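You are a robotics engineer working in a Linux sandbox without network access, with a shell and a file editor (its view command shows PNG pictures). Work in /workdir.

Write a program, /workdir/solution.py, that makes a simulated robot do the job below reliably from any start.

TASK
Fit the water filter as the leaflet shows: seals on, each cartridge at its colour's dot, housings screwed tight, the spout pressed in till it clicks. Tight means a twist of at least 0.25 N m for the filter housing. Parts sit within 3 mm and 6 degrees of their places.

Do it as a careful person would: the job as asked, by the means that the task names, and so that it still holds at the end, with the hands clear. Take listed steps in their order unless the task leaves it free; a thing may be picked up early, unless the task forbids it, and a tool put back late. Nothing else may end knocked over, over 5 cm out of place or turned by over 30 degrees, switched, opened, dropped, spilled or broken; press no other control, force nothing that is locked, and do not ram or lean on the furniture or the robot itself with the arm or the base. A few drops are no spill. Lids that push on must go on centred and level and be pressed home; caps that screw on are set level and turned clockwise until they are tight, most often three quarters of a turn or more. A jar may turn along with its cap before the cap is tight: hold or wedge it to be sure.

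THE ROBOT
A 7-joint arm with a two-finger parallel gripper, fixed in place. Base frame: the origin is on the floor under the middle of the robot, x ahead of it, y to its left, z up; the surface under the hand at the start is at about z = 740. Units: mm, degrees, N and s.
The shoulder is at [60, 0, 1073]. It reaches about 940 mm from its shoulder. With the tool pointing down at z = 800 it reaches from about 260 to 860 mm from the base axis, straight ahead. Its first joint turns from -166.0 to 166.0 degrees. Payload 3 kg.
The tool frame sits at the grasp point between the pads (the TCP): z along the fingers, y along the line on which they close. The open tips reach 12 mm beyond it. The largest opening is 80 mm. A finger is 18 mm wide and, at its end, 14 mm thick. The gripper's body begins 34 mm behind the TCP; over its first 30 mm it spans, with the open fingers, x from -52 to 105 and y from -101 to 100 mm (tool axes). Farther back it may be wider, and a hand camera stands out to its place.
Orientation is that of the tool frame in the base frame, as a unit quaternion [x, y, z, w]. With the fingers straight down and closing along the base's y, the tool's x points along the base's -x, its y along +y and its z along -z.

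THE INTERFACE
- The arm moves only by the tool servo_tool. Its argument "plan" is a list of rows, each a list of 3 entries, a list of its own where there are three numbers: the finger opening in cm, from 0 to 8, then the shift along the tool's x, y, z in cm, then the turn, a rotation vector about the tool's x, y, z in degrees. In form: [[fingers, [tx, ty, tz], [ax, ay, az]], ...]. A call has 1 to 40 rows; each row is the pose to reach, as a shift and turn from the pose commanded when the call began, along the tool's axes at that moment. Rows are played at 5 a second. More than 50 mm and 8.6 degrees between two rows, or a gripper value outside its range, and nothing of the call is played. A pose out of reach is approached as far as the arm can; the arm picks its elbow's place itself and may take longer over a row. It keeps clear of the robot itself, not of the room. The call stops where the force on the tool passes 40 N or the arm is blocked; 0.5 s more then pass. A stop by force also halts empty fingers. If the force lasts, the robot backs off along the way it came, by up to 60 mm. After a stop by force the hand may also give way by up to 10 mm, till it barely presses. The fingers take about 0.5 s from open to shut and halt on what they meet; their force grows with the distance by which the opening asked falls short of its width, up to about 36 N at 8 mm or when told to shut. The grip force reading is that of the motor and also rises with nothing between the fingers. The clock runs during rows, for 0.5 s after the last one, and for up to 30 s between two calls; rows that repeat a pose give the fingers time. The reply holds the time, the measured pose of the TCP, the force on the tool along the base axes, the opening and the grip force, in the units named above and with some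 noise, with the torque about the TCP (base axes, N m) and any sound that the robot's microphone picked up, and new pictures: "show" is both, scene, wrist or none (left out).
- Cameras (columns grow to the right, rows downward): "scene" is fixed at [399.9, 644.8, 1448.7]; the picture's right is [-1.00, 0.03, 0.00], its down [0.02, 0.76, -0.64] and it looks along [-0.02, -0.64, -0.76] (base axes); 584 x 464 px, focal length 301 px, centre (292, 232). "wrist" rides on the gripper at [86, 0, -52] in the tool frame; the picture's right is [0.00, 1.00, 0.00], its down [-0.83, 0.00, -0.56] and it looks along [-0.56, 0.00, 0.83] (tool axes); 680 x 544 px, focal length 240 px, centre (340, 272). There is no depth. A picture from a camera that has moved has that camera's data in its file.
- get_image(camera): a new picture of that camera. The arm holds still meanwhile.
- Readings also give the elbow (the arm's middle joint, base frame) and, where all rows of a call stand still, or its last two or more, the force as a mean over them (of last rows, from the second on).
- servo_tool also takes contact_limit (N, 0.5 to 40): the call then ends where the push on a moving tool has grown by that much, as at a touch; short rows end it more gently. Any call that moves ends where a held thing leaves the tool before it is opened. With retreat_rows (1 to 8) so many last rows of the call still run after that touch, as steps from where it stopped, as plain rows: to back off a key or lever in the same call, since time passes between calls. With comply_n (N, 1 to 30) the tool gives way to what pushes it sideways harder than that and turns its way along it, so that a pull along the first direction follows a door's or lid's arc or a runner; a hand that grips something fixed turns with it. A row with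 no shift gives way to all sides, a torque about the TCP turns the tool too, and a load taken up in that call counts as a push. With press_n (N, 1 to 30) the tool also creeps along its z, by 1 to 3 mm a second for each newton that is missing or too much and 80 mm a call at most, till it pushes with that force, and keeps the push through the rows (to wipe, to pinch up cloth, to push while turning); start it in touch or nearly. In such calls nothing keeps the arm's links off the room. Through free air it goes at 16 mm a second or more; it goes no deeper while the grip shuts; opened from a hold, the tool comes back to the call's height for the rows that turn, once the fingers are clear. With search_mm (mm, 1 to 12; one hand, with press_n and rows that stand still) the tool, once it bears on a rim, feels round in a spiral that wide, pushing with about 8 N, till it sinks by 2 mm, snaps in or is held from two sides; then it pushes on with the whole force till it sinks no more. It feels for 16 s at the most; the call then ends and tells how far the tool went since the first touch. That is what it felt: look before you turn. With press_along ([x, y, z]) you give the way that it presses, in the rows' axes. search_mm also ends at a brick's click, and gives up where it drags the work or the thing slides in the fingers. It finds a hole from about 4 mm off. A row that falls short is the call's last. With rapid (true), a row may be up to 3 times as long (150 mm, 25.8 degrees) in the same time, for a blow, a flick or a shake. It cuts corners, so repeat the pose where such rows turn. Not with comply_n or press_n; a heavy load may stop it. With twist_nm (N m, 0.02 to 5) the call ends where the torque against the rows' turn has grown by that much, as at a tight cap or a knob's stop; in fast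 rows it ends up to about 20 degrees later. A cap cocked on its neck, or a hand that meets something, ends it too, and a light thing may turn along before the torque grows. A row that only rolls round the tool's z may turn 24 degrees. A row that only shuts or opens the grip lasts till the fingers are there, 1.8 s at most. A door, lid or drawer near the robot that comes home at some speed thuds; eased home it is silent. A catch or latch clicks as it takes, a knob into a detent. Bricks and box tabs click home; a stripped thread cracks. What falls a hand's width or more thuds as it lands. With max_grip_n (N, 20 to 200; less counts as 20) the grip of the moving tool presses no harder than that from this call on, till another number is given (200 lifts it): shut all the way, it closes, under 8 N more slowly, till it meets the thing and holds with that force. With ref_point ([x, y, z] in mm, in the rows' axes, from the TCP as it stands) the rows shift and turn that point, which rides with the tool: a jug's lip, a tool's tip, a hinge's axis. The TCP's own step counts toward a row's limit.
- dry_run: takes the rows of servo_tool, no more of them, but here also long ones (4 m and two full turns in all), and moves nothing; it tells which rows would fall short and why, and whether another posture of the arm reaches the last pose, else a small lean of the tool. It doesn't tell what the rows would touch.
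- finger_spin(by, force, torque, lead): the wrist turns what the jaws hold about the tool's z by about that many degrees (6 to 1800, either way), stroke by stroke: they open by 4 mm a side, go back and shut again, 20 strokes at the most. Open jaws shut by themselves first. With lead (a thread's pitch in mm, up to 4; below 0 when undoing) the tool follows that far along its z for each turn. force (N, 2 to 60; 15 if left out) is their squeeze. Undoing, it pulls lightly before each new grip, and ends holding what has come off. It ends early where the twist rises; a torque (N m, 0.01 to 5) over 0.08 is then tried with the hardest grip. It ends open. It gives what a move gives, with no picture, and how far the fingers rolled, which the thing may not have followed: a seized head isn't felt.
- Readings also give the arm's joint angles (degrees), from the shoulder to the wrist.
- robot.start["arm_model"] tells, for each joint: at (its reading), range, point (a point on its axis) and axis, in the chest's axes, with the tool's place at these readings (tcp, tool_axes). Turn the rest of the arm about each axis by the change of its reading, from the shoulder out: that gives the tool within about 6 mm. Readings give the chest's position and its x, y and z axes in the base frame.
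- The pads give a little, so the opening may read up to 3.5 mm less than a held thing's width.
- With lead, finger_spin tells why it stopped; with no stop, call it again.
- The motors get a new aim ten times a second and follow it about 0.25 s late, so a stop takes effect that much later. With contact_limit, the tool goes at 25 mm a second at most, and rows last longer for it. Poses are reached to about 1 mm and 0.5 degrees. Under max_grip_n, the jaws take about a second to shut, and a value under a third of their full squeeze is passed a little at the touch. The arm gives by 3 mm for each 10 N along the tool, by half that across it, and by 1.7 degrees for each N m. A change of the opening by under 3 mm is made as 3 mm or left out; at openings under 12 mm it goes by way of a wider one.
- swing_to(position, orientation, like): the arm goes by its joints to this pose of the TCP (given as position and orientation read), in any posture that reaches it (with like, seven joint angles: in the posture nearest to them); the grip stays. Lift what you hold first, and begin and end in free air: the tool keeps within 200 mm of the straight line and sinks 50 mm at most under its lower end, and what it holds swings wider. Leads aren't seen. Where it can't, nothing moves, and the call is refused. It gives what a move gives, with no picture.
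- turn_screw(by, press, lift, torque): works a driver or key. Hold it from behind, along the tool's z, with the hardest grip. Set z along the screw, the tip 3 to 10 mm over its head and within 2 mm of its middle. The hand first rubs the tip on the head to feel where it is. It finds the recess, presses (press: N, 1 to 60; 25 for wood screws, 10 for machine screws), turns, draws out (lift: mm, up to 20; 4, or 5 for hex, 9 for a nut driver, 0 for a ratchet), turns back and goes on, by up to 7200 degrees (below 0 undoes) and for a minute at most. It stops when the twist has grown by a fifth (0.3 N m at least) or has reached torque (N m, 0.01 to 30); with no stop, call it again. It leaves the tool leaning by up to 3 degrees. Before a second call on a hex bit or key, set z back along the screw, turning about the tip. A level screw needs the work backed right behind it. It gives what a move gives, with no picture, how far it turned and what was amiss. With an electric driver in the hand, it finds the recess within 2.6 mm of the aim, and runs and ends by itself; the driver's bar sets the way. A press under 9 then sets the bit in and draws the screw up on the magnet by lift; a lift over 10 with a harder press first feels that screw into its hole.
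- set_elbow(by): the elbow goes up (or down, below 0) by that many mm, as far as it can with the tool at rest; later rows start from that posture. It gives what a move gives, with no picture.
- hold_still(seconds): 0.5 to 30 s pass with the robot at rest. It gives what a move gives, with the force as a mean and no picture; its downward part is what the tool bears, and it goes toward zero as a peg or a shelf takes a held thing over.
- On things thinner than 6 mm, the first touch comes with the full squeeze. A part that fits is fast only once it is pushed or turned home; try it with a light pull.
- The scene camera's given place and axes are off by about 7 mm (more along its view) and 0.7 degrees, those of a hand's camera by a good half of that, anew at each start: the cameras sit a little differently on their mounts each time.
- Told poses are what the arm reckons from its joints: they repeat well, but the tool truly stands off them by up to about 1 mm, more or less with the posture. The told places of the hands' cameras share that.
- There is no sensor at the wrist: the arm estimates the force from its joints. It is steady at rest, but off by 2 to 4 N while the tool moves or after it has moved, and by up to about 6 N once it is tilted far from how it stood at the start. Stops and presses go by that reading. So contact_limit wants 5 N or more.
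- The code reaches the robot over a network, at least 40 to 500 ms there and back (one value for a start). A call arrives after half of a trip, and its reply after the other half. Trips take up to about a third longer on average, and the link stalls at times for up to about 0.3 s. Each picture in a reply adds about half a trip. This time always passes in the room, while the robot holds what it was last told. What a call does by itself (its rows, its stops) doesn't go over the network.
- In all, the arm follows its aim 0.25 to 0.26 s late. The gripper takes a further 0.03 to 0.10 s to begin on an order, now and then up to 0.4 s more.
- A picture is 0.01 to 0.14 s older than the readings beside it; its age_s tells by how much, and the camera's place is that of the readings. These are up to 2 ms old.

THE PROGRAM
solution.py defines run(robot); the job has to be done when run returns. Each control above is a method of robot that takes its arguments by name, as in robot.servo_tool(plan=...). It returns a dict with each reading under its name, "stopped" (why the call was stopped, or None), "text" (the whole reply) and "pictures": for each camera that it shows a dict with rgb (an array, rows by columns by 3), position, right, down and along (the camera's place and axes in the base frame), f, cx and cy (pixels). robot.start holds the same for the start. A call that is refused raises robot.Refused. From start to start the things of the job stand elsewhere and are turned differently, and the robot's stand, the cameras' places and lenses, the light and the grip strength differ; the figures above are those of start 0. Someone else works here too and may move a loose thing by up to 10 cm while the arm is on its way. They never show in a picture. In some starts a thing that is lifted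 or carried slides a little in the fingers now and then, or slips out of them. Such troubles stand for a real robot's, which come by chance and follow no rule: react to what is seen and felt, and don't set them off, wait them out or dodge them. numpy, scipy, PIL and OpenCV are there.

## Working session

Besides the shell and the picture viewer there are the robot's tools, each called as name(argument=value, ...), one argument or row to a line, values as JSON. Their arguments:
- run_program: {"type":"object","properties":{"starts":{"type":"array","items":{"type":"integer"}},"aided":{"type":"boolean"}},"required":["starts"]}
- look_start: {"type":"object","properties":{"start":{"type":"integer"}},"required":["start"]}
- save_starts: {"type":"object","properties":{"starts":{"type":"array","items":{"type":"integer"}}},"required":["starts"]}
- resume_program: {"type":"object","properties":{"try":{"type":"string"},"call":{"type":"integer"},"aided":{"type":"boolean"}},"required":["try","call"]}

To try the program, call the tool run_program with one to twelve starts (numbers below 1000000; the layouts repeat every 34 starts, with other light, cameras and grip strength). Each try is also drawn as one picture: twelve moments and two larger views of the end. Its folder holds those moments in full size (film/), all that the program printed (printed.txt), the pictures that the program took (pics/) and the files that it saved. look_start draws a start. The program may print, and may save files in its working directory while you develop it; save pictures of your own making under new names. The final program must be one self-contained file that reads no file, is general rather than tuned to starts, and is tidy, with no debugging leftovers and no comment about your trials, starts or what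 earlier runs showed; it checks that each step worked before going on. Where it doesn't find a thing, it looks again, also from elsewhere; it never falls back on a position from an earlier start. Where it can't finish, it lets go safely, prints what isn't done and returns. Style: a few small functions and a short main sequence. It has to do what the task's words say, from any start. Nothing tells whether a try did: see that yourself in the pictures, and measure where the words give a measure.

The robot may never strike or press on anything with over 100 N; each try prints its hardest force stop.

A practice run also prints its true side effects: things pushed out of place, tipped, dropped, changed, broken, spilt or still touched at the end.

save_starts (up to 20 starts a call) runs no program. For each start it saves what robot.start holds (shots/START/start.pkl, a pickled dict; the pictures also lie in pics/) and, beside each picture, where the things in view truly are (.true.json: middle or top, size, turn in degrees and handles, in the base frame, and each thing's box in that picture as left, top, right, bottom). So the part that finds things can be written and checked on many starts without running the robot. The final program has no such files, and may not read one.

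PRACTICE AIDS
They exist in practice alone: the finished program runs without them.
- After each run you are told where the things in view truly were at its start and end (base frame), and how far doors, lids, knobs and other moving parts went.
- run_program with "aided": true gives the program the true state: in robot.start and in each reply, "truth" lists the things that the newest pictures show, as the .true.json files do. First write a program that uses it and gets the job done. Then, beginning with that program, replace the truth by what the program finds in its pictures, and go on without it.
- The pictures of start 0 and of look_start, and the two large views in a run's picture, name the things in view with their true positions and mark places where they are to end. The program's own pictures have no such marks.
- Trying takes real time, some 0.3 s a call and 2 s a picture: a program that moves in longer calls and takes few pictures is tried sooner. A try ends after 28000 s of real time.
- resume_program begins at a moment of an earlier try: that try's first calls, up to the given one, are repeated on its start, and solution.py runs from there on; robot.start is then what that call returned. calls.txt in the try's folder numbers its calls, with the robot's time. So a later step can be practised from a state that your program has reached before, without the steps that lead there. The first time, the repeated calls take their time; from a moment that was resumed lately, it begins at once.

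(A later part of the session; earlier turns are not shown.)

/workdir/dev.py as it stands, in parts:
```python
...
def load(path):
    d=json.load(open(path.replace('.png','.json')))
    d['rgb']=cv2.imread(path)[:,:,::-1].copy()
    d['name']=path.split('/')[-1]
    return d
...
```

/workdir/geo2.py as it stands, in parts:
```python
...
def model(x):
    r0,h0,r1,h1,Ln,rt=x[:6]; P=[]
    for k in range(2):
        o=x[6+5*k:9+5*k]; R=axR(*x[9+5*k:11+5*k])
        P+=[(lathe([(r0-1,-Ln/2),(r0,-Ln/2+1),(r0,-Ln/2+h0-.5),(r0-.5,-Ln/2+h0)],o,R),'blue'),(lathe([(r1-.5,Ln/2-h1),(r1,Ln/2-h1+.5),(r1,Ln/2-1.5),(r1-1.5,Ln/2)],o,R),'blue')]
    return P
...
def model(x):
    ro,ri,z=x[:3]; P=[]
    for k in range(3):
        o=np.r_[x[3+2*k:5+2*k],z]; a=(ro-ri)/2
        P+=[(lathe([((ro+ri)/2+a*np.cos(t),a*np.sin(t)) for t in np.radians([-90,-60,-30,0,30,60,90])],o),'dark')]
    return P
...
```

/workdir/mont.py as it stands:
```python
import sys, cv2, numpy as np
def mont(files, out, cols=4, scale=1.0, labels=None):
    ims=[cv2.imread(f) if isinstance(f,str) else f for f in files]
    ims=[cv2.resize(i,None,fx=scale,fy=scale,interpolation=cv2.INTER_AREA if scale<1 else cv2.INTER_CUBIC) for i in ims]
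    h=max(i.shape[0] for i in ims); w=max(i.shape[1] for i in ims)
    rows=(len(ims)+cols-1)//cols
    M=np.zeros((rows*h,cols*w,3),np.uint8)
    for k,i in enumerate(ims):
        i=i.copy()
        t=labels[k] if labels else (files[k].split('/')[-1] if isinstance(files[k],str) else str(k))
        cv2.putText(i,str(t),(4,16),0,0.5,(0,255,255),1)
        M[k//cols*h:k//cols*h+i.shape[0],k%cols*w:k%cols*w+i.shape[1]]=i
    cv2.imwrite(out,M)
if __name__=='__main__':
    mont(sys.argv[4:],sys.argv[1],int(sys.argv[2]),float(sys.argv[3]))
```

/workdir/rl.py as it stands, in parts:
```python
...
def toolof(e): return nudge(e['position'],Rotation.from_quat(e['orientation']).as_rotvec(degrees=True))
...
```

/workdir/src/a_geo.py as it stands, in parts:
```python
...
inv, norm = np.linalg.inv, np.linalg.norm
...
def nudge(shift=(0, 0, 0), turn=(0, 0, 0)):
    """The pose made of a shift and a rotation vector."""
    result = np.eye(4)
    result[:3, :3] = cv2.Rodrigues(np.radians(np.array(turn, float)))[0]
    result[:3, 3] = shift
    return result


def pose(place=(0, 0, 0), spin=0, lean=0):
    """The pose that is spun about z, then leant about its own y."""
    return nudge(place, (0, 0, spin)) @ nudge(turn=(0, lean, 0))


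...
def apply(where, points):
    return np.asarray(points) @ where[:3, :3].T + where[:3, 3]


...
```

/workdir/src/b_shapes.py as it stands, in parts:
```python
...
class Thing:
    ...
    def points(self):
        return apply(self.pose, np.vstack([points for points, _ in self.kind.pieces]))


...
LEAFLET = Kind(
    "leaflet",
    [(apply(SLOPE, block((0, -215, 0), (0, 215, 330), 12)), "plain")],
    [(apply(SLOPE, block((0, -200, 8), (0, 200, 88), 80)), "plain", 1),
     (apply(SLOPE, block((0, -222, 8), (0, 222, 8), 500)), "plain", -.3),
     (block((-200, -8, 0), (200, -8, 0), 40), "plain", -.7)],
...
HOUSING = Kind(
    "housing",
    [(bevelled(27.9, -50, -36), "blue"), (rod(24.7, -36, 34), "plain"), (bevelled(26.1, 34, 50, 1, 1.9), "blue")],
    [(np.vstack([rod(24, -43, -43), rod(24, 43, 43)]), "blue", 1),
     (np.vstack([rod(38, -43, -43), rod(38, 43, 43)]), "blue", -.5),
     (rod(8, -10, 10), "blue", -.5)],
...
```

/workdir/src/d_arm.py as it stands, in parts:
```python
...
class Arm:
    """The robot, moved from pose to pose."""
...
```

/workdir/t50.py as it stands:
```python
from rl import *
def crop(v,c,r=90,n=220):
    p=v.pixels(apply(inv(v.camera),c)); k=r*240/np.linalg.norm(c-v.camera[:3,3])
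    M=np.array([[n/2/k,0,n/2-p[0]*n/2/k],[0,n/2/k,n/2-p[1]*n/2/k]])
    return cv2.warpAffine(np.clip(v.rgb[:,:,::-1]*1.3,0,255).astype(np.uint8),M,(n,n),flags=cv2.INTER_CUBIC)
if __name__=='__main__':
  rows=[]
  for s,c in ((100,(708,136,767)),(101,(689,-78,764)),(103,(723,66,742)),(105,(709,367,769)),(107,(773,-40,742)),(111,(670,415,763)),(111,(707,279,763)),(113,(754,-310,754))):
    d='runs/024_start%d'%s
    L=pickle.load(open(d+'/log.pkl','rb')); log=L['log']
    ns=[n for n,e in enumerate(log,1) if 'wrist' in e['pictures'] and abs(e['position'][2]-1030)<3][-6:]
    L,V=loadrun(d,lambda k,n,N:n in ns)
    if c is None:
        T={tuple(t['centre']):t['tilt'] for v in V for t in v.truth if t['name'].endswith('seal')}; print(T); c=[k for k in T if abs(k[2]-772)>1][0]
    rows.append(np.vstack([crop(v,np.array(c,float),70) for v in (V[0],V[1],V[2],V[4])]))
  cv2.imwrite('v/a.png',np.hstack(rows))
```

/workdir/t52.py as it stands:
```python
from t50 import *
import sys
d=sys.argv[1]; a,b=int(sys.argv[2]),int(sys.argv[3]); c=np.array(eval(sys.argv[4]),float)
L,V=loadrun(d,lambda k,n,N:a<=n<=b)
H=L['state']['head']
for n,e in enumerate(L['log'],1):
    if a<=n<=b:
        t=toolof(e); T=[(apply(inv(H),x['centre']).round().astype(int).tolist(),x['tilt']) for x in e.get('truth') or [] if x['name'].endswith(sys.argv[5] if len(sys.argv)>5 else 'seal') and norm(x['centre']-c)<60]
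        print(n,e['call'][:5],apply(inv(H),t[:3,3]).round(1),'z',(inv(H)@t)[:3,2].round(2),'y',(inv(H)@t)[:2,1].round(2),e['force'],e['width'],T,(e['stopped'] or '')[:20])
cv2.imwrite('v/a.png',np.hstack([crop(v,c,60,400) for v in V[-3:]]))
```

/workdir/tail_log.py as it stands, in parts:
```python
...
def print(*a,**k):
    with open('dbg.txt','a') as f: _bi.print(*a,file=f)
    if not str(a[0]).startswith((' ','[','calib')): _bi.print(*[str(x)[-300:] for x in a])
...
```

View /workdir/runs/031_start127/film.png

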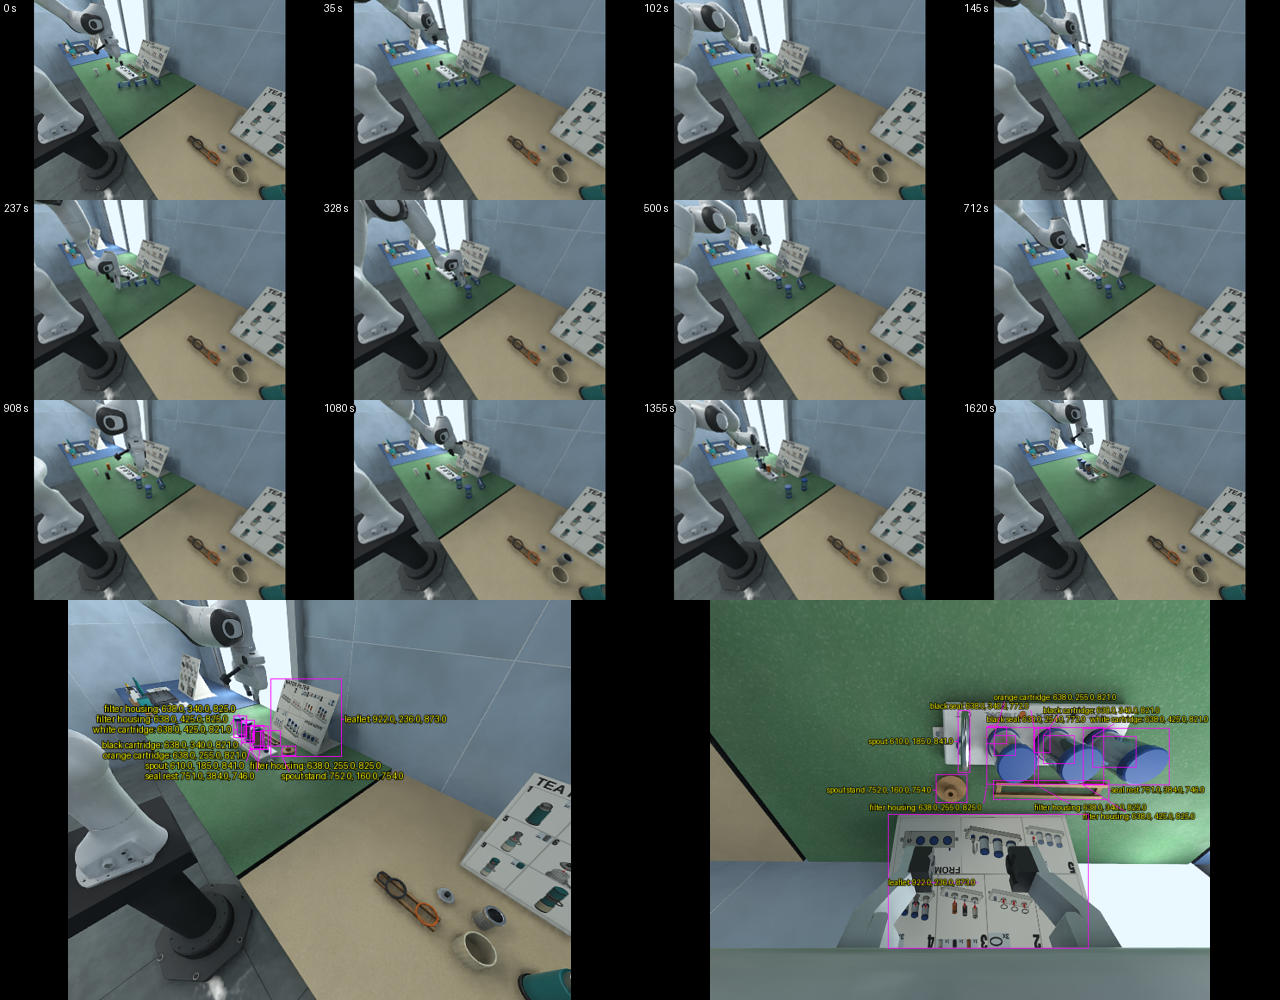

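```bash
cd /workdir && cat rl.py rb.py | head -70; cat > t80.py <<'E'
from rl import *
d='runs/031_start127'
L=pickle.load(open(d+'/log.pkl','rb'))
class R: start=L['start']
a=Arm(R)
print(a.model['point'].round(0), a.model['axis'].round(2), a.model['tcp'], a.model['at'])
leaf=Thing(LEAFLET,pose((0,0,0)))
for n in (223,325,375):
    e=L['log'][n-1]; j=np.array(e['joint angles']); chain=a.chest; P=[];A=[]
    for angle, point, axis in zip(j - a.model["at"], a.model["point"], a.model["axis"]):
        P.append(apply(chain, point)); A.append(chain[:3,:3]@axis)
        chain = chain @ nudge(point, axis * angle) @ nudge(-point)
    print(n,j,e['position'],e['force'],'\n',np.array(P[3:]).round(),np.array(A[3:]).round(2))
print([ (t['name'],t['centre'],t['size'],t['yaw']) for t in L['log'][-3].get('truth',[]) if 'leaf' in t['name']])
E
python t80.py
```

```text
"""dev: load a run's views"""
import glob,time,sys,pickle,json,os
exec(''.join(open(f).read() for f in sorted(glob.glob('/workdir/src/*.py'))))
import dev
from mont import mont
np.set_printoptions(precision=2,suppress=True,linewidth=170)
def toolof(e): return nudge(e['position'],Rotation.from_quat(e['orientation']).as_rotvec(degrees=True))
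def loadrun(d,sel=None,mount=True):
    L=pickle.load(open(d+'/log.pkl','rb')); fs=[f for f in sorted(glob.glob(d+'/pics/*_wrist.png')) if not f.endswith('/000_wrist.png')]
    es=[(n+1,e) for n,e in enumerate(L['log']) if 'wrist' in e['pictures']]; V=[]
    fs=fs[len(fs)-len(es):]
    for k,((n,e),f) in enumerate(zip(es,fs)):
        if sel is not None and not sel(k,n,len(es)): continue
        p=dict(e['pictures']['wrist']); p['rgb']=cv2.imread(f)[:,:,::-1].copy()
        v=View(p,toolof(e),e['width']); v.truth=e.get('truth'); v.n=n; v.file=f
        if mount and 'mount' in L['state']: v.remount(L['state']['mount'])
        V.append(v)
    return L,V
def draw(v,items,s=1,gain=1.3,box=None):
    x0,y0,x1,y1=box or (0,0,680,544)
    im=cv2.resize(np.clip(v.rgb[:,:,::-1]*gain*(.7+.3*v.free[...,None]),0,255).astype(np.uint8)[y0:y1,x0:x1],None,fx=s,fy=s,interpolation=cv2.INTER_CUBIC if s>1 else cv2.INTER_AREA)
    for shape,w in items:
        for P,t in shape.pieces:
            h=cv2.convexHull(((v.pixels(apply(inv(v.camera)@w,P))-(x0,y0))*s-.5).astype(np.float32))
            cv2.polylines(im,[np.round(h*16).astype(np.int32)],True,(0,0,255),1,cv2.LINE_AA,4)
    return im
"""dev: rebuild the bench as it was at the last re-survey before a call"""
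from t50 import *
import builtins
def rebench(d,upto=10**9,fitted=()):
    L=pickle.load(open(d+'/log.pkl','rb')); log=L['log']
    pics=[n for n,e in enumerate(log,1) if 'wrist' in e['pictures']]
    sw=[n for n in pics if log[n-2]['call']=='swing_to' and abs(log[n-1]['position'][2]-1030)<4]
    groups=[sw[k:k+6] for k in range(len(sw)-5) if sw[k+5]-sw[k]<=11]
    first=groups[0]; last=[g for g in groups if g[-1]<=upto][-1]
    after=[n for n in pics if n>last[-1]][:8]
    L,V=loadrun(d,lambda k,n,N:n in first+last+after); V={v.n:v for v in V}
    class R: start=L['start']
    b=Bench.__new__(Bench); b.arm=Arm(R); b.arm.mount=L['state']['mount']; b.head=Thing(HEAD,L['state']['head'])
    wide=[V[n] for n in first]; b.edges=table_edges(wide,b.head.pose)
    b.leaflet=Thing(LEAFLET,next(search(wide,LEAFLET,b.head.pose@nudge((0,240,0)),160))[1])
    pins=[b.head.pose@p for p in PINS]
    b.fitted=[Thing(k,raised(pins[i],{SEAL:32,HOUSING:85}.get(k,81))) for k,i in fitted]
    b.loose,b.held,b.origin,b.misses,b.doubtful,b.mishap=[],None,None,[],[],True
    b.wide=[V[n] for n in last]; b.close=[V[n] for n in after[:6]]; rest=[V[n] for n in after[6:]]
    look_into.__globals__['look_down']=lambda arm,spot: rest.pop(0) if rest else b.close[-1]
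    b.arm.note(log[after[-1]-1]); b.update(b.wide,b.close); b.log=log
    return b
W,B,O=[CARTRIDGES[k] for k in ('white','black','orange')]
S3=[(SEAL,i) for i in range(3)]; C3=S3+[(W,0),(B,1),(O,2)]; H3=C3+[(HOUSING,i) for i in range(3)]
def why(b,part,grips,top=8):
    arm,kind=b.arm,part.kind; others=[t for t in b.things() if t is not part]; room=Room(others,kind.opening); out=[]
    for g in grips:
        tool=part.pose@g
        if not is_handy(kind,part.pose,g): continue
        look=backed(tool,BACK); cl=[room(t) for t in (tool,backed(tool,25),backed(tool,50),look,raised(look,60),raised(tool,kind.rise/2))]
        out.append((min(cl),np.round(cl).astype(int).tolist(),g[:3,3].round().tolist(),round(180-lean_of(tool)),round(bearing(tool[:3,1])-90-arm.bearing(tool))%360,[arm.posture(t) is not None for t in (tool,look,raised(tool,kind.rise))]))
    for o in sorted(out,key=lambda o:-o[0]-100*all(o[-1]))[:top]: builtins.print(o[1:])
[[ 60.   0.   0.]
 [ 60.   0.   0.]
 [-24. -21. 304.]
 [ 53.  -0. 326.]
 [387.  86. 139.]
 [387.  86. 139.]
 [472. 108.  32.]] [[ 0.    0.    1.  ]
 [-0.24  0.97  0.  ]
 [-0.27 -0.06  0.96]
 [-0.25  0.97 -0.  ]
 [ 0.73  0.19 -0.65]
 [-0.25  0.97  0.  ]
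 [ 0.    0.   -1.  ]] [472.7 108.4 -67.8] [ 13.77 -15.86   0.91 146.5    0.46  49.19  14.37]
223 [  5.7  67.8  -5.8  56.2 -25.8  77.1 -49. ] [772.0, -64.3, 769.7] [1.2, -0.4, -0.7] 
 [[ 383.   24. 1116.]
 [ 748.   33.  971.]
 [ 748.   33.  971.]
 [ 799.  -13.  851.]] [[-0.06  0.99 -0.09]
 [ 0.83 -0.   -0.56]
 [-0.3   0.85 -0.44]
 [-0.27 -0.52 -0.81]]
325 [  6.2  68.3  -7.   55.3 -24.4  77.5 -49. ] [772.5, -65.4, 770.0] [-0.9, -0.1, 0.2] 
 [[ 383.   25. 1114.]
 [ 749.   32.  972.]
 [ 749.   32.  972.]
 [ 800.  -14.  852.]] [[-0.06  0.99 -0.11]
 [ 0.84 -0.01 -0.55]
 [-0.28  0.85 -0.45]
 [-0.28 -0.52 -0.81]]
375 [  6.2  68.3  -6.9  55.4 -24.9  77.2 -48.4] [773.7, -66.1, 770.9] [-0.7, 0.8, 0.5] 
 [[ 383.   25. 1114.]
 [ 749.   32.  971.]
 [ 749.   32.  971.]
 [ 801.  -14.  851.]] [[-0.06  0.99 -0.11]
 [ 0.84 -0.01 -0.55]
 [-0.29  0.85 -0.45]
 [-0.27 -0.52 -0.81]]
[('leaflet', [922.0, 236.0, 873.0], [420.0, 193.0, 265.0], -89.0)]
```

```bash
cd /workdir && grep -B6 -A3 "A try" runs/031_start133/dbg.txt | grep -v "^   loose\|spout in\|choose" | cut -c1-170 | head -24; echo ======; grep -B5 -A1 "40 N\|passed its" runs/031_start132/dbg.txt runs/031_start137/dbg.txt | cut -c1-200 | grep -v loose | head -30; echo =====; grep -v "^   loose\|spout in\|choose" runs/031_start134/dbg.txt | cut -c1-150 | grep -B7 "A try" | head -70
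```

```text
   take black cartridge [ 928.73 -156.76  775.  ] moved [0.59 0.22 0.  ] T[ 0.3 -1.2  0. ] tilt 0/0
   carry at 905
   held [ 0.63  0.63  0.51 -0.08 -0.21 -0.21] 0.75 0.78 T[-0.7 -0.5 -0.2] tilt 0/0
   #225 servo_tool [ 691.9 -211.2  846.6] 34.8 stopped in row 10: the force on the tool changed by as much as was asked; the commanded po 
   lowered [ 0.45 -0.62 -0.12] [2.4, -0.1, -0.5] T[-0.4 -0.4  0.1] tilt 0/0
   inspect black cartridge [ 0.42 -1.23  6.02] 1.6 0.6 T[ 0.1 -1.2  0. ] tilt 0/0
A try failed: the black cartridge is not home
--
   inspect housing [-0.25 -0.56  0.28] 0.3 0.77 T[ 0.1 -1.2  0. ] tilt 0/0
[356] housing
   inspect housing [-0.02  0.13 -3.9 ] 0.7 0.25 T[60.1 59.   0. ] tilt 0/0
   support 0.07
   take housing [ 229.19 -449.25  790.  ] moved [3.74 1.73 0.  ] T[ 18.8  71.2 -23. ] tilt 91/0
A try failed: the housing is not where it was
======
runs/031_start132/dbg.txt-   lowered [0.06 0.71 0.06] [2.1, -1.1, 1.1] T[ 0.2 -1.1  0.6] tilt 1/0 yaw -0.3
runs/031_start132/dbg.txt-   press 15 [314.8 659.3 907.6] None [2.0, -4.2, 15.5] T[0.2 0.9 0.7] tilt 0/0 yaw -0.9
runs/031_start132/dbg.txt-   press 20 [314.8 659.2 907.1] None [2.2, -4.8, 19.6] T[ 0.2  0.9 -0.3] tilt 0/0 yaw -0.9
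runs/031_start132/dbg.txt-   #380 servo_tool [315.4 657.  888. ] 1.0 stopped in row 9: the held thing left the tool; the commanded pose is now the measured one snap
runs/031_start132/dbg.txt-   press 25 [315.4 657.  888. ] snap [1.5, 0.2, 1.4] T[ 0.2  0.9 -0.3] tilt 0/0 yaw -0.9
runs/031_start132/dbg.txt:   #382 servo_tool [313.3 655.7 895.4] 17.2 stopped in row 2: the force on the tool passed its limit at 40 N (the readings are from af 
runs/031_start132/dbg.txt:A try failed: stopped in row 2: the force on the tool passed its limit at 40 N (the readings are from after the stop); the commanded pose is now the measured one
runs/031_start132/dbg.txt-   spout in spout stand 0.25 0.72 T[ -17.5 -103.    23.4] tilt 0/1 yaw -17.5
--
runs/031_start137/dbg.txt-   choose hou 7 1/0/29 1/0/105
runs/031_start137/dbg.txt-   support 0.82
runs/031_start137/dbg.txt-   take housing [ 440.64 -174.11  767.2 ] moved [ 0.09 -0.36  0.  ] T[ 0.4  0.1 -0.2] tilt 91/91
runs/031_start137/dbg.txt-   carry at 740
runs/031_start137/dbg.txt-   held [-0.03  0.64  0.15 -0.06  0.18  0.03] 0.63 0.78 T[ 0.9 -0.1 -0. ] tilt 91/91
runs/031_start137/dbg.txt:   #148 servo_tool [ 411.7 -277.9  768.2] 54.9 stopped in row 13: the force on the tool passed its limit at 40 N (the readings are from a 
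runs/031_start137/dbg.txt-   lowered [ 0.48 -0.04 -0.15] [-1.6, 0.1, -0.8] T[ 0.8  0.  -0. ] tilt 91/91
=====
   held [ 0.88  0.13  0.98 -0.07  0.11  0.91] 0.68 0.72 T[0.1 0.5 0.7] tilt 0/1
   #116 servo_tool [ 497.4 -281.6  830.2] 52.5 stopped in row 13: the force on the tool changed by as much as was asked; the commanded po 
   lowered [ 0.22  0.25 -0.15] [0.1, 2.3, 1.8] T[0.8 0.5 0.1] tilt 0/0
   support 0.81
   take housing [ 676.51 -210.52  767.2 ] moved [-0.22 -0.27  0.  ] T[ 1.5 -0.5 -0.2] tilt 91/91
   carry at 740
   held [ 0.3  -0.08 -0.36 -0.02  0.77  0.02] 0.12 0.2 T[  7.5 -12.9   2. ] tilt 22/1
A try failed: the housing has slid far in the fingers
--
   lowered [ 0.68  0.38 84.12] [0.5, 0.5, 3.5] T[ 1.1 -0.1 -0.4] tilt 91/91
   held [ 0.01 -0.19  0.38 -0.13 -0.02  0.01] 0.76 0.77 T[ 1.2 -0.1  0.8] tilt 91/91
   #228 servo_tool [ 440.2 -273.9  851.4] 55.0 stopped in row 2: the force on the tool changed by as much as was asked; the commanded pos 
   lowered [ 0.26  0.53 83.24] [0.3, 0.1, 2.6] T[ 0.8 -0.2  0.6] tilt 91/91
   held [-0.23 -0.01 -0.17 -0.17  0.02 -0.02] 0.79 0.8 T[1.  0.4 0.1] tilt 91/91
   #234 servo_tool [ 442.9 -268.2  851.5] 55.0 stopped in row 2: the force on the tool changed by as much as was asked; the commanded pos 
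   lowered [ 0.2  -1.03 83.52] [-0.9, 0.3, 4.3] T[ 1.3 -0.3  0.3] tilt 91/91
A try failed: the housing does not go down to its place
--
   #243 servo_tool [502.7 -51.  767.8] 55.0 stopped in row 13: the force on the tool changed by as much as was asked; the commanded po 
   lowered [ 0.12 -0.44 -0.47] [-0.9, 1.1, 1.8] T[ 1.3 -0.4  0.2] tilt 91/91
[282] orange cartridge
   support 0.78
   take housing [ 675.81 -213.8   767.2 ] moved [-0.05 -0.35  0.  ] T[ 1.2 -0.2 -0.2] tilt 91/91
   carry at 740
   held [ 0.2  -0.27 -0.01  0.19  0.22 -0.38] 0.17 0.23 T[  6.  -11.9   0.8] tilt 19/0
A try failed: the housing has slid far in the fingers
--
   carry at 740
   held [-0.42  0.27  0.49 -0.14  0.13 -0.49] 0.5 0.71 T[ 0.7 -0.1  0.1] tilt 91/91
   #409 servo_tool [ 643.1 -170.   768.3] 54.5 stopped in row 13: the force on the tool changed by as much as was asked; the commanded po 
   lowered [ 0.49  0.72 -0.68] [-0.5, 0.7, 2.2] T[0.3 0.5 0.4] tilt 91/91
   support 0.78
   take housing [ 649.76 -212.89  767.2 ] moved [7.51 0.31 0.  ] T[ 0.2  0.9 -0.2] tilt 91/91
   #426 servo_tool [ 649.4 -251.8  855.7] 0.0 stopped in row 3: the held thing left the tool; the commanded pose is now the measured one 
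A try failed: stopped in row 3: the held thing left the tool; the commanded pose is now the measured one
--
   #558 servo_tool [638.2 274.9 845.8] 34.5 stopped in row 10: the force on the tool changed by as much as was asked; the commanded po 
   lowered [ 0.22 -0.26 -0.37] [-0.2, 1.3, 2.0] T[0.3 0.3 0.4] tilt 0/0
   inspect white cartridge [ 0.22 -0.37 -0.08] 0.4 0.78 T[0.6 0.1 0. ] tilt 0/0
[561] housing
   inspect housing [ 0.64 -0.54  0.68] 0.7 0.32 T[-268.4  118.1  -35. ] tilt 0/0
   support 0.13
   take housing [368.95 394.21 790.  ] moved [0.09 1.28 0.  ] T[53.  11.8  0. ] tilt 0/0
A try failed: the housing is not where it was
[608] housing
   inspect housing [ 0.09 -0.3   1.64] 0.5 0.24 T[-215.4  216.1  -35. ] tilt 0/0
   support 0.79
   take housing [421.38 405.46 790.  ] moved [ 0.42 -0.04  0.  ] T[0.6 0.5 0. ] tilt 0/0
   #622 servo_tool [421.4 405.3 919.1] 0.0 stopped in row 3: the held thing left the tool; the commanded pose is now the measured one 
A try failed: stopped in row 3: the held thing left the tool; the commanded pose is now the measured one
--
   #713 finger_spin [638.3 275.4 863.7] 66.8 the twist at the wrist rose to the torque asked for 
   inspect housing [-0.01 -0.58  0.24] 0.1 0.84 T[0.6 0.1 0. ] tilt 0/0
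[715] housing
   inspect housing [ 0.19 -0.05 -0.69] 0.2 0.28 T[  0.6 -84.9   0. ] tilt 0/0
   support 0.87
   take housing [476.42 383.75 767.2 ] moved [ 0.33 -0.02  0.  ] T[ 0.6  0.3 -0.2] tilt 91/91
   #734 servo_tool [435.9 398.2 859. ] 0.0 stopped in row 3: the held thing left the tool; the commanded pose is now the measured one 
A try failed: stopped in row 3: the held thing left the tool; the commanded pose is now the measured one
```

```bash
cd /workdir && grep -v "^   loose\|spout in" runs/031_start134/dbg.txt | cut -c1-150 | sed -n '28,75p'; python t52.py runs/031_start134 186 200 "(440,-273,850)" housing | cut -c1-170
```

```text
   support 0.72
   take housing [670.36 -52.05 767.2 ] moved [ 0.22 -0.64  0.  ] T[ 0.6  1.1 -0.2] tilt 91/91
   carry at 740
   held [ 0.88  0.13  0.98 -0.07  0.11  0.91] 0.68 0.72 T[0.1 0.5 0.7] tilt 0/1
   #116 servo_tool [ 497.4 -281.6  830.2] 52.5 stopped in row 13: the force on the tool changed by as much as was asked; the commanded po 
   lowered [ 0.22  0.25 -0.15] [0.1, 2.3, 1.8] T[0.8 0.5 0.1] tilt 0/0
   choose hou 123 36/0/203 54/0/137
   support 0.81
   take housing [ 676.51 -210.52  767.2 ] moved [-0.22 -0.27  0.  ] T[ 1.5 -0.5 -0.2] tilt 91/91
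   carry at 740
   held [ 0.3  -0.08 -0.36 -0.02  0.77  0.02] 0.12 0.2 T[  7.5 -12.9   2. ] tilt 22/1
A try failed: the housing has slid far in the fingers
   carry at 740
   held [ 0.98 -0.23 -0.7  -0.26 21.7   0.22] 0.02 0.74 T[0.7 0.3 0.7] tilt 113/113
   #143 servo_tool [ 636.2 -213.3  766.6] 51.8 stopped in row 13: the force on the tool changed by as much as was asked; the commanded po 
   lowered [-0.55 -0.53  0.33] [-0.3, 0.2, 2.1] T[ 1.   0.3 -0.4] tilt 91/91
[182] black cartridge
   choose hou 68 36/0/295 54/0/115
   choose hou 64 36/0/65 54/0/115
   choose hou 57 46/0/294 45/0/115
   choose hou 60 36/0/66 54/0/115
   choose hou 57 46/0/295 45/0/115
   choose hou 78 36/0/65 54/0/115
   choose hou 7 1/0/28 1/0/105
   support 0.86
   take housing [462.61 -66.16 767.2 ] moved [-0.23 -0.18  0.  ] T[ 1.4  0.2 -0.2] tilt 91/91
   carry at 740
   held [-0.14  0.51  0.3  -0.51  0.05 -0.53] 0.74 0.74 T[0.9 0.3 0.1] tilt 91/91
   #199 servo_tool [ 441.5 -271.   852.1] 55.0 stopped in row 2: the force on the tool changed by as much as was asked; the commanded pos 
   lowered [ 0.18 -0.21 84.1 ] [-1.2, 0.7, 3.4] T[ 1.  -0.4 -0.2] tilt 91/91
   held [ 0.12 -0.2  -0.19 -0.33 -0.08  0.01] 0.75 0.78 T[1.1 0.5 0. ] tilt 91/91
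   #205 servo_tool [ 440.4 -272.7  851.7] 55.0 stopped in row 2: the force on the tool changed by as much as was asked; the commanded pos 
   lowered [-0.06 -0.22 83.89] [0.7, -0.8, 2.1] T[ 0.5 -0.4  0.1] tilt 91/91
   held [-0.06  0.43  0.22 -0.23 -0.07 -0.07] 0.77 0.77 T[1.  0.2 0.6] tilt 91/91
   #211 servo_tool [ 443.  -269.   851.9] 55.0 stopped in row 2: the force on the tool changed by as much as was asked; the commanded pos 
   lowered [ 0.74 -0.05 83.87] [1.7, -0.1, 2.6] T[ 1.5 -0.4 -0. ] tilt 91/91
   held [-0.11 -0.2   0.01 -0.25  0.07  0.06] 0.76 0.77 T[ 0.4 -0.4  0.3] tilt 91/91
   #216 servo_tool [ 439.7 -270.8  851.5] 55.0 stopped in row 2: the force on the tool changed by as much as was asked; the commanded pos 
   lowered [ 0.25 -0.66 83.46] [1.7, 0.6, 1.2] T[ 0.6 -0.6  0.5] tilt 91/91
   held [ 0.15  0.18 -0.26 -0.23 -0.11  0.01] 0.78 0.78 T[1.  0.4 0.2] tilt 91/91
   #222 servo_tool [ 444.1 -271.1  851.9] 55.0 stopped in row 2: the force on the tool changed by as much as was asked; the commanded pos 
   lowered [ 0.68  0.38 84.12] [0.5, 0.5, 3.5] T[ 1.1 -0.1 -0.4] tilt 91/91
   held [ 0.01 -0.19  0.38 -0.13 -0.02  0.01] 0.76 0.77 T[ 1.2 -0.1  0.8] tilt 91/91
   #228 servo_tool [ 440.2 -273.9  851.4] 55.0 stopped in row 2: the force on the tool changed by as much as was asked; the commanded pos 
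   lowered [ 0.26  0.53 83.24] [0.3, 0.1, 2.6] T[ 0.8 -0.2  0.6] tilt 91/91
   held [-0.23 -0.01 -0.17 -0.17  0.02 -0.02] 0.79 0.8 T[1.  0.4 0.1] tilt 91/91
   #234 servo_tool [ 442.9 -268.2  851.5] 55.0 stopped in row 2: the force on the tool changed by as much as was asked; the commanded pos 
   lowered [ 0.2  -1.03 83.52] [-0.9, 0.3, 4.3] T[ 1.3 -0.3  0.3] tilt 91/91
186 servo [ 240.2 -135.4   73. ] z [-0.01  0.02 -1.  ] y [-0.93 -0.37] [-1.6, -0.3, 1.5] 79.8 [] 
187 servo [ 240.1 -135.5   27.9] z [-0.01  0.02 -1.  ] y [-0.93 -0.37] [-0.1, 1.3, 2.8] 79.8 [] 
188 servo [ 240.7 -134.5   27.9] z [-0.01  0.02 -1.  ] y [-0.93 -0.37] [-0.5, 1.7, 3.4] 79.8 [] 
189 servo [ 240.3 -134.5   27.8] z [-0.02  0.01 -1.  ] y [-0.93 -0.37] [1.0, 0.1, 2.7] 79.8 [] 
190 servo [ 239.7 -135.4   27.8] z [-0.01  0.02 -1.  ] y [-0.93 -0.37] [0.1, -0.1, 1.0] 79.8 [] 
191 servo [ 239.7 -135.4   27.7] z [-0.01  0.02 -1.  ] y [-0.93 -0.37] [0.3, -0.1, 0.7] 55.5 [] 
192 servo [ 239.7 -135.4   27.7] z [-0.01  0.02 -1.  ] y [-0.93 -0.37] [0.1, -0.2, 0.7] 55.0 [] 
193 servo [ 239.6 -136.   117.9] z [-0.01  0.02 -1.  ] y [-0.93 -0.37] [-0.3, 0.4, 1.0] 55.0 [] 
194 servo [ 460.8 -195.7  118.7] z [-0.02  0.01 -1.  ] y [-0.35 -0.94] [-0.2, 0.4, 0.8] 55.0 [([501, -209, 118], 91)] 
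195 servo [ 460.4 -195.4  118.7] z [-0.02  0.01 -1.  ] y [-0.35 -0.94] [-0.1, 0.4, 0.8] 55.0 [([500, -209, 118], 91)] 
196 servo [ 460.7 -195.3  118.5] z [-0.01  0.01 -1.  ] y [-0.35 -0.93] [-1.0, 0.0, 1.0] 55.0 [([500, -209, 118], 91)] 
197 servo [ 460.9 -196.6  117. ] z [-0.01  0.02 -1.  ] y [-0.35 -0.94] [-0.4, 0.2, 1.0] 55.0 [([501, -210, 117], 91)] 
198 servo [ 460.5 -195.3  118.3] z [-0.02  0.02 -1.  ] y [-0.36 -0.93] [0.5, 1.1, 1.2] 55.0 [([500, -210, 117], 91)] 
199 servo [ 460.9 -195.9  112.1] z [-0.02  0.02 -1.  ] y [-0.36 -0.93] [-1.2, 0.7, 3.4] 55.0 [([501, -210, 111], 91)] stopped in row 2: th
200 servo [ 460.5 -196.3  117.6] z [-0.02  0.02 -1.  ] y [-0.36 -0.93] [-0.8, -0.4, 0.6] 55.0 [([500, -210, 117], 91)] 
```

```bash
cd /workdir && tail -22 runs/031_start132/dbg.txt | grep -v loose | cut -c1-170; python t52.py runs/031_start132 377 384 "(315,660,841)" spout | cut -c1-170
```

```text
   lowered [0.06 0.71 0.06] [2.1, -1.1, 1.1] T[ 0.2 -1.1  0.6] tilt 1/0 yaw -0.3
   press 15 [314.8 659.3 907.6] None [2.0, -4.2, 15.5] T[0.2 0.9 0.7] tilt 0/0 yaw -0.9
   press 20 [314.8 659.2 907.1] None [2.2, -4.8, 19.6] T[ 0.2  0.9 -0.3] tilt 0/0 yaw -0.9
   #380 servo_tool [315.4 657.  888. ] 1.0 stopped in row 9: the held thing left the tool; the commanded pose is now the measured one snap
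   press 25 [315.4 657.  888. ] snap [1.5, 0.2, 1.4] T[ 0.2  0.9 -0.3] tilt 0/0 yaw -0.9
   #382 servo_tool [313.3 655.7 895.4] 17.2 stopped in row 2: the force on the tool passed its limit at 40 N (the readings are from af 
A try failed: stopped in row 2: the force on the tool passed its limit at 40 N (the readings are from after the stop); the commanded pose is now the measured one
   spout in spout stand 0.25 0.72 T[ -17.5 -103.    23.4] tilt 0/1 yaw -17.5
   spout in filter head 0.67 0.03 T[ 0.6  0.9 -0.3] tilt 0/0 yaw 0.1
[422] spout
   choose spo 1 0/0/20 0/0/21
   spout in filter head 0.64 0.01 T[ 0.2  0.9 -0.3] tilt 0/0 yaw -0.9
   take spout [314.89 687.14 770.  ] moved [0. 0. 0.] T[ 0.2  0.9 -0.3] tilt 0/0 yaw -0.9
   #436 servo_tool [315.  674.8 933.5] 8.5 None pop
   carry at 740
   #439 servo_tool [315.6 675.8 900.4] 8.5 stopped in row 10: the force on the tool changed by as much as was asked; the commanded po 
   lowered [0.73 0.6  1.3 ] [-0.2, 1.2, 2.4] T[-0.6  0.3 -0.6] tilt 0/0 yaw 0.1
   press 15 [316.1 676.2 900.2] None [-0.1, -1.1, 15.7] T[0.2 0.9 0.7] tilt 0/0 yaw -0.9
   press 20 [316.4 676.4 900.1] None [-0.2, 0.4, 18.9] T[0.2 0.9 0.7] tilt 1/0 yaw -0.9
   #442 servo_tool [315.8 676.4 896.8] 9.0 None snap
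   press 25 [315.8 676.4 896.8] snap [-3.6, -5.4, 24.6] T[ 0.2  0.9 -0.3] tilt 0/0 yaw -0.9
377 servo [154.8 -29.  167.9] z [ 0.34  0.   -0.94] y [-0.94 -0.01] [2.1, -1.1, 1.1] 8.2 [([155, -28, 102], 1)] stopped in row 10: t
378 servo [155.  -27.8 167.6] z [ 0.35  0.01 -0.94] y [-0.94 -0.  ] [2.0, -4.2, 15.5] 8.2 [([155, -27, 102], 0)] 
379 servo [155.  -27.9 167.1] z [ 0.35  0.01 -0.94] y [-0.94  0.  ] [2.2, -4.8, 19.6] 8.2 [([155, -27, 101], 0)] 
380 servo [155.6 -30.1 148. ] z [ 0.34  0.   -0.94] y [-0.94 -0.  ] [1.5, 0.2, 1.4] 1.0 [([155, -27, 101], 0)] stopped in row 9: th
381 servo [155.7 -30.1 148. ] z [ 0.34 -0.   -0.94] y [-0.94 -0.  ] [1.6, 0.2, 1.5] 17.0 [([155, -27, 101], 0)] 
382 servo [153.5 -31.4 155.4] z [ 0.34  0.   -0.94] y [-0.94 -0.  ] [3.3, 0.9, 1.4] 17.2 [([155, -27, 101], 0)] stopped in row 2: th
383 servo [153.4 -31.4 155.4] z [ 0.34 -0.   -0.94] y [-0.94 -0.  ] [3.0, 0.7, 2.0] 17.3 [([155, -27, 101], 0)] 
384 servo [153.4 -31.4 155.4] z [ 0.34 -0.   -0.94] y [-0.94 -0.  ] [3.1, 0.9, 2.0] 17.3 [([155, -27, 101], 0)] 
```

```bash
cd /workdir && cat > t81.py <<'E'
from rl import *
d=sys.argv[1]; a,b=int(sys.argv[2]),int(sys.argv[3]); kind=sys.argv[4]
L=pickle.load(open(d+'/log.pkl','rb'))
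for n,e in enumerate(L['log'],1):
    if a<=n<=b:
        t=toolof(e); T=[(np.round(x['centre']).astype(int).tolist(),x['tilt']) for x in e.get('truth') or [] if x['name'].endswith(kind) and norm(x['centre']-t[:3,3])<110]
        print(n,e['call'][:5],len(e['args'].get('plan',[])),t[:3,3].round(),'z',t[:3,2].round(2),'F',e['force'],e['width'],e['grip_force'],T,(e['stopped'] or '')[:20],np.round(e['joint angles']).astype(int))
E
python t81.py runs/031_start134 126 134 housing; python t81.py runs/031_start134 290 300 housing
```

```text
126 servo 1 [ 638. -212.  766.] z [ 0.59  0.03 -0.81] F [-0.6, -0.1, 1.4] 79.5 0.1 [([678, -211, 767], 91)]  [ -47   46   18  124  -29  -20 -191]
127 servo 1 [ 638. -212.  767.] z [ 0.59  0.03 -0.81] F [-0.7, 0.4, 2.8] 79.5 0.0 [([678, -211, 767], 91)]  [ -47   46   18  124  -29  -20 -190]
128 servo 3 [ 638. -212.  767.] z [ 0.59  0.03 -0.81] F [-0.9, 0.5, 2.8] 52.2 17.5 [([678, -210, 767], 91)]  [ -47   46   18  124  -29  -20 -190]
129 servo 3 [ 638. -212.  767.] z [ 0.59  0.03 -0.81] F [-0.6, 0.3, 2.7] 52.2 37.2 [([678, -210, 767], 91)]  [ -47   46   18  124  -29  -20 -190]
130 servo 3 [ 637. -212.  856.] z [ 0.58  0.03 -0.81] F [-0.5, 1.3, -0.2] 52.2 37.3 [([677, -211, 857], 91)]  [ -59   34   30  129  -35  -10 -184]
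131 servo 20 [ 615. -184.  901.] z [-0.38  0.67 -0.64] F [0.4, 1.5, 0.9] 51.8 35.2 [([624, -198, 865], 27)]  [ -50   49   31   80    8   96 -143]
132 servo 2 [ 615. -169.  919.] z [-0.41  0.71 -0.57] F [-0.3, 1.1, 0.5] 51.8 35.7 [([623, -181, 882], 22)]  [ -49   50   32   78   10  101 -140]
133 servo 2 [ 615. -169.  919.] z [-0.41  0.71 -0.57] F [-0.3, 0.7, 0.5] 51.8 35.1 [([623, -182, 882], 22)]  [ -49   50   32   78   10  101 -140]
134 servo 2 [ 615. -169.  919.] z [-0.41  0.71 -0.57] F [-0.3, 0.8, 0.5] 51.8 35.2 [([623, -182, 882], 22)]  [ -49   50   32   78   10  101 -140]
290 servo 10 [ 638. -216.  767.] z [ 0.59  0.03 -0.81] F [-0.7, 1.3, 1.2] 80.0 0.1 [([677, -214, 767], 91)]  [ -48   46   19  124  -29  -20 -191]
291 servo 1 [ 637. -216.  767.] z [ 0.59  0.03 -0.81] F [1.8, 2.0, 1.3] 80.0 0.0 [([677, -214, 767], 91)]  [ -47   46   18  124  -29  -20 -190]
292 servo 1 [ 637. -215.  766.] z [ 0.58  0.02 -0.81] F [0.1, 1.0, 0.1] 80.0 0.0 [([677, -214, 767], 91)]  [ -46   46   18  124  -28  -20 -190]
293 servo 1 [ 637. -215.  766.] z [ 0.59  0.02 -0.81] F [-0.9, 1.1, -0.2] 80.0 0.2 [([677, -214, 767], 91)]  [ -46   46   17  124  -28  -20 -190]
294 servo 3 [ 637. -215.  766.] z [ 0.59  0.03 -0.81] F [-0.9, 1.5, -1.6] 52.0 18.0 [([677, -214, 767], 91)]  [ -47   46   18  124  -29  -20 -190]
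295 servo 3 [ 637. -215.  766.] z [ 0.59  0.03 -0.81] F [-0.8, 1.5, -1.7] 52.0 37.9 [([677, -214, 767], 91)]  [ -47   46   18  124  -29  -20 -190]
296 servo 3 [ 636. -216.  856.] z [ 0.59  0.03 -0.81] F [-0.9, 1.5, -0.5] 52.0 36.9 [([677, -215, 857], 91)]  [ -58   34   29  130  -35  -11 -184]
297 servo 20 [ 613. -185.  901.] z [-0.38  0.67 -0.64] F [1.1, 0.9, -0.4] 52.0 36.5 [([622, -199, 863], 24)]  [ -49   49   30   80    8   96 -143]
298 servo 2 [ 614. -171.  920.] z [-0.41  0.71 -0.58] F [0.4, 1.4, -0.1] 52.0 36.9 [([622, -183, 881], 19)]  [ -49   50   31   78   10  101 -140]
299 servo 2 [ 614. -171.  920.] z [-0.41  0.71 -0.58] F [0.3, 1.5, 0.1] 52.0 36.6 [([621, -183, 881], 19)]  [ -49   50   31   78   10  101 -140]
300 servo 2 [ 614. -171.  920.] z [-0.41  0.71 -0.58] F [0.4, 1.5, 0.1] 52.0 36.5 [([622, -183, 881], 19)]  [ -49   50   31   78   10  101 -140]
```

```bash
cd /workdir && cat > t82.py <<'E'
from rl import *
L=pickle.load(open('runs/031_start134/log.pkl','rb'))
e0=L['log'][129]; t0=toolof(e0); e=L['log'][130]
H=pose((677,-211,857),3,91)
for s in (0,180):
  H=pose((677,-211,857),s+3,91); held=inv(t0)@H
  out=[]
  for r in e['args']['plan']:
    t=t0@nudge(np.array(r[1])*10,r[2]); P=Thing(HOUSING,t@held).points(); out.append((int(t[2,3]),int(P[:,2].min())))
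  print(out)
E
python t82.py; cat plan13.txt | cut -c1-170
```

```text
[(856, 829), (844, 811), (832, 792), (823, 777), (814, 762), (809, 750), (803, 739), (801, 732), (798, 725), (799, 722), (800, 719), (805, 720), (810, 722), (818, 728), (826, 735), (838, 746), (850, 757), (866, 773), (881, 789), (900, 809)]
[(856, 829), (844, 811), (832, 792), (823, 776), (814, 761), (809, 749), (803, 738), (801, 731), (798, 724), (799, 720), (800, 718), (805, 719), (810, 721), (818, 727), (826, 734), (838, 745), (850, 756), (866, 772), (881, 788), (900, 808)]
0 |sea 0 |sea 2 |sea 2 |hou 86 |hou 56 |hou 12 |hou 54 |whi 0 |bla 0 |ora 0 |hou 0 |hou 0 |hou 0 |spo 7 19s
1 |sea 2 |sea 1 |sea 1 |hou 75 |hou 57 |hou 7 |hou 58 |whi 0 |bla 0 |ora 0 |hou 0 |hou 0 |hou 0 |spo 7 18s
2 |sea 13 |sea 11 |sea 3 |hou 105 |hou 5 |hou 55 |whi 8 |bla 37 |ora 1 |hou 0 |hou 0 |hou 0 |spo 6 24s
3 |sea 7 |sea 2 |sea 2 |hou 5 |hou 96 |hou 42 |hou 52 |hou 7 |hou 57 |whi 0 |bla 21 |ora 0 |hou 0 |hou 0 |hou 0 |spo 7 150s
4 |sea 0 |sea 1 |sea 1 |hou 3 |hou 54 |hou 3 |hou 57 |whi 0 |bla 0 |ora 0 |hou 0 |hou 1 |hou 1 |spo 26 138s
5 |sea 0 |sea 1 |sea 1 |hou 71 |hou 4 |hou 76 |hou 5 |hou 57 |whi 0 |bla 0 |ora 0 |hou 0 |hou 0 |hou 0 |spo 6 44s
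6 |sea 2 |sea 4 |sea 3 |hou 5 |hou 54 |hou 3 |hou 55 |whi 0 |bla 0 |ora 3 |hou 0 |hou 0 |hou 0 |spo 7 48s
7 |sea 0 |sea 2 |sea 4 |hou 8 |hou 57 |hou 19 |hou 57 |hou 8 |hou 57 |whi 0 |bla 4 |ora 1 |hou 0 |hou 0 |hou 0 |spo 5 151s
8 |sea 1 |sea 3 |sea 3 |hou 56 |hou 6 |hou 105 |hou 12 |hou 57 |whi 0 |bla 0 |ora 0 |hou 0 |hou 0 |hou 0 |spo 7 164s
9 |sea 75 |sea 3 |sea 2 |hou 7 |hou 55 |hou 6 |hou 54 |whi 0 |bla 6 |ora 1 |hou 0 |hou 0 |hou 0 |spo 7 107s
10 |sea 30 |sea 3 |sea 10 |hou 86 |hou 5 |hou 57 |hou 5 |hou 63 |whi 0 |bla 0 |ora 1 |hou 0 |hou 0 |hou 0 |spo 7 83s
11 |sea 32 |sea 2 |sea 6 |hou 56 |PUSH -102 h46 t0 |hou 65 |whi 0 |bla 19 |ora 0 |hou 0 |hou 16 |hou 0 |spo 7 106s
12 |sea 4 |sea 1 |sea 1 |hou 5 |hou 100 |hou 5 |hou 83 |hou 7 |hou 56 |whi 0 |bla 1 |ora 0 |hou 0 |hou 0 |hou 0 |spo 6 101s
13 |sea 35 |sea 3 |sea 3 |hou 89 |hou 75 |hou 73 |whi 79 |bla 52 |ora 0 |hou 0 |hou 0 |hou 0 |spo 7 57s
14 |sea 2 |sea 4 |sea 3 |hou 64 |hou 48 |hou 95 |hou 7 |hou 56 |whi 0 |bla 20 |ora 10 |hou 0 |hou 0 |hou 0 |spo 6 59s
15 |sea 1 |sea 2 |sea 3 |hou 3 |hou 55 |hou 6 |hou 56 |hou 6 |hou 98 |whi 0 |bla 0 |ora 0 |hou 0 |hou 0 |hou 1 |spo 6 116s
16 |sea 2 |sea 2 |sea 3 |hou 57 |hou 47 |hou 77 |hou 6 |hou 61 |whi 16 |bla 0 |ora 0 |hou 0 |hou 1 |hou 0 |spo 6 69s
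17 |sea 10 |sea 1 |bla 0 |sea 6 |hou 3 |hou 101 |hou 33 |hou 54 |hou 2 |hou 53 |whi 16 |bla 0 |ora 0 |hou 0 |hou 0 |hou 0 |spo 6 78s
18 |sea 18 |sea 2 |sea 11 |hou 57 |hou 6 |hou 57 |hou 31 |hou 55 |whi 0 |bla 24 |ora 1 |hou 0 |hou 0 |hou 0 |spo 6 32s
19 |sea 0 |sea 2 |sea 2 |hou 86 |hou 10 |hou 59 |whi 1 |bla 0 |ora 2 |hou 1 |hou 0 |hou 0 |spo 6 17s
20 |sea 1 |sea 4 |sea 3 |hou 100 |hou 75 |whi 0 |bla 24 |ora 0 |hou 2 |hou 0 |hou 0 |spo 7 15s
21 |sea 1 |sea 1 |sea 12 |hou 32 |hou 74 |hou 57 |whi 0 |bla 0 |ora 0 |hou 0 |hou 0 |hou 0 |spo 7 59s
22 |sea 2 |sea 1 |sea 1 |hou 74 |hou 54 |hou 6 |hou 61 |whi 0 |bla 0 |ora 0 |hou 0 |hou 0 |hou 0 |spo 7 55s
23 |sea 18 |sea 3 |sea 1 |hou 6 |hou 57 |hou 4 |hou 95 |hou 5 |hou 53 |whi 0 |bla 37 |ora 0 |hou 0 |hou 0 |hou 0 |spo 7 55s
24 |sea 0 |sea 1 |sea 2 |hou 67 |hou 56 |PUSH -40 h46 t0 |hou 4 |hou 55 |whi 0 |bla 0 |ora 0 |hou 0 |hou 0 |hou 0 |spo 6 25s
25 |sea 2 |sea 2 |bla 19 |sea 31 |hou 4 |hou 57 |hou 6 |hou 54 |hou 2 |hou 57 |whi 0 |bla 0 |ora 0 |hou 0 |hou 0 |hou 0 |spo 6 96s
26 |sea 7 |sea 17 |bla 52 |sea 29 |hou 57 |hou 6 |hou 55 |whi 32 |bla 0 |ora 0 |hou 0 |hou 0 |hou 1 |spo 7 70s
27 |sea 13 |sea 1 |sea 3 |hou 56 |hou 3 |hou 53 |whi 0 |bla 16 |ora 2 |hou 0 |hou 0 |hou 0 |spo 7 22s
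28 |sea 1 |sea 1 |sea 1 |hou 4 |hou 107 |PUSH -102 h46 t0 |hou 59 |whi 0 |bla 3 |ora 1 |hou 0 |hou 0 |hou 0 |spo 8 83s
29 |sea 2 |sea 3 |sea 11 |hou 57 |hou 7 |hou 55 |hou 57 |whi 39 |bla 5 |ora 0 |hou 0 |hou 0 |hou 0 |spo 6 50s
30 |sea 27 |sea 14 |sea 16 |hou 54 |hou 2 |hou 55 |whi 0 |bla 1 |ora 2 |hou 0 |hou 0 |hou 34 |spo 32 26s
31 |sea 53 |sea 2 |sea 3 |hou 75 |hou 36 |hou 91 |hou 55 |whi 0 |bla 64 |ora 0 |hou 0 |hou 0 |hou 0 |spo 7 25s
32 |sea 5 |sea 1 |sea 1 |hou 67 |hou 128 |hou 10 |hou 96 |whi 0 |bla 15 |ora 0 |hou 0 |hou 0 |hou 0 |spo 7 15s
33 |sea 0 |sea 1 |sea 7 |hou 5 |hou 57 |hou 9 |hou 96 |hou 64 |whi 0 |bla 0 |ora 1 |hou 0 |hou 0 |hou 0 |spo 5 34s
```

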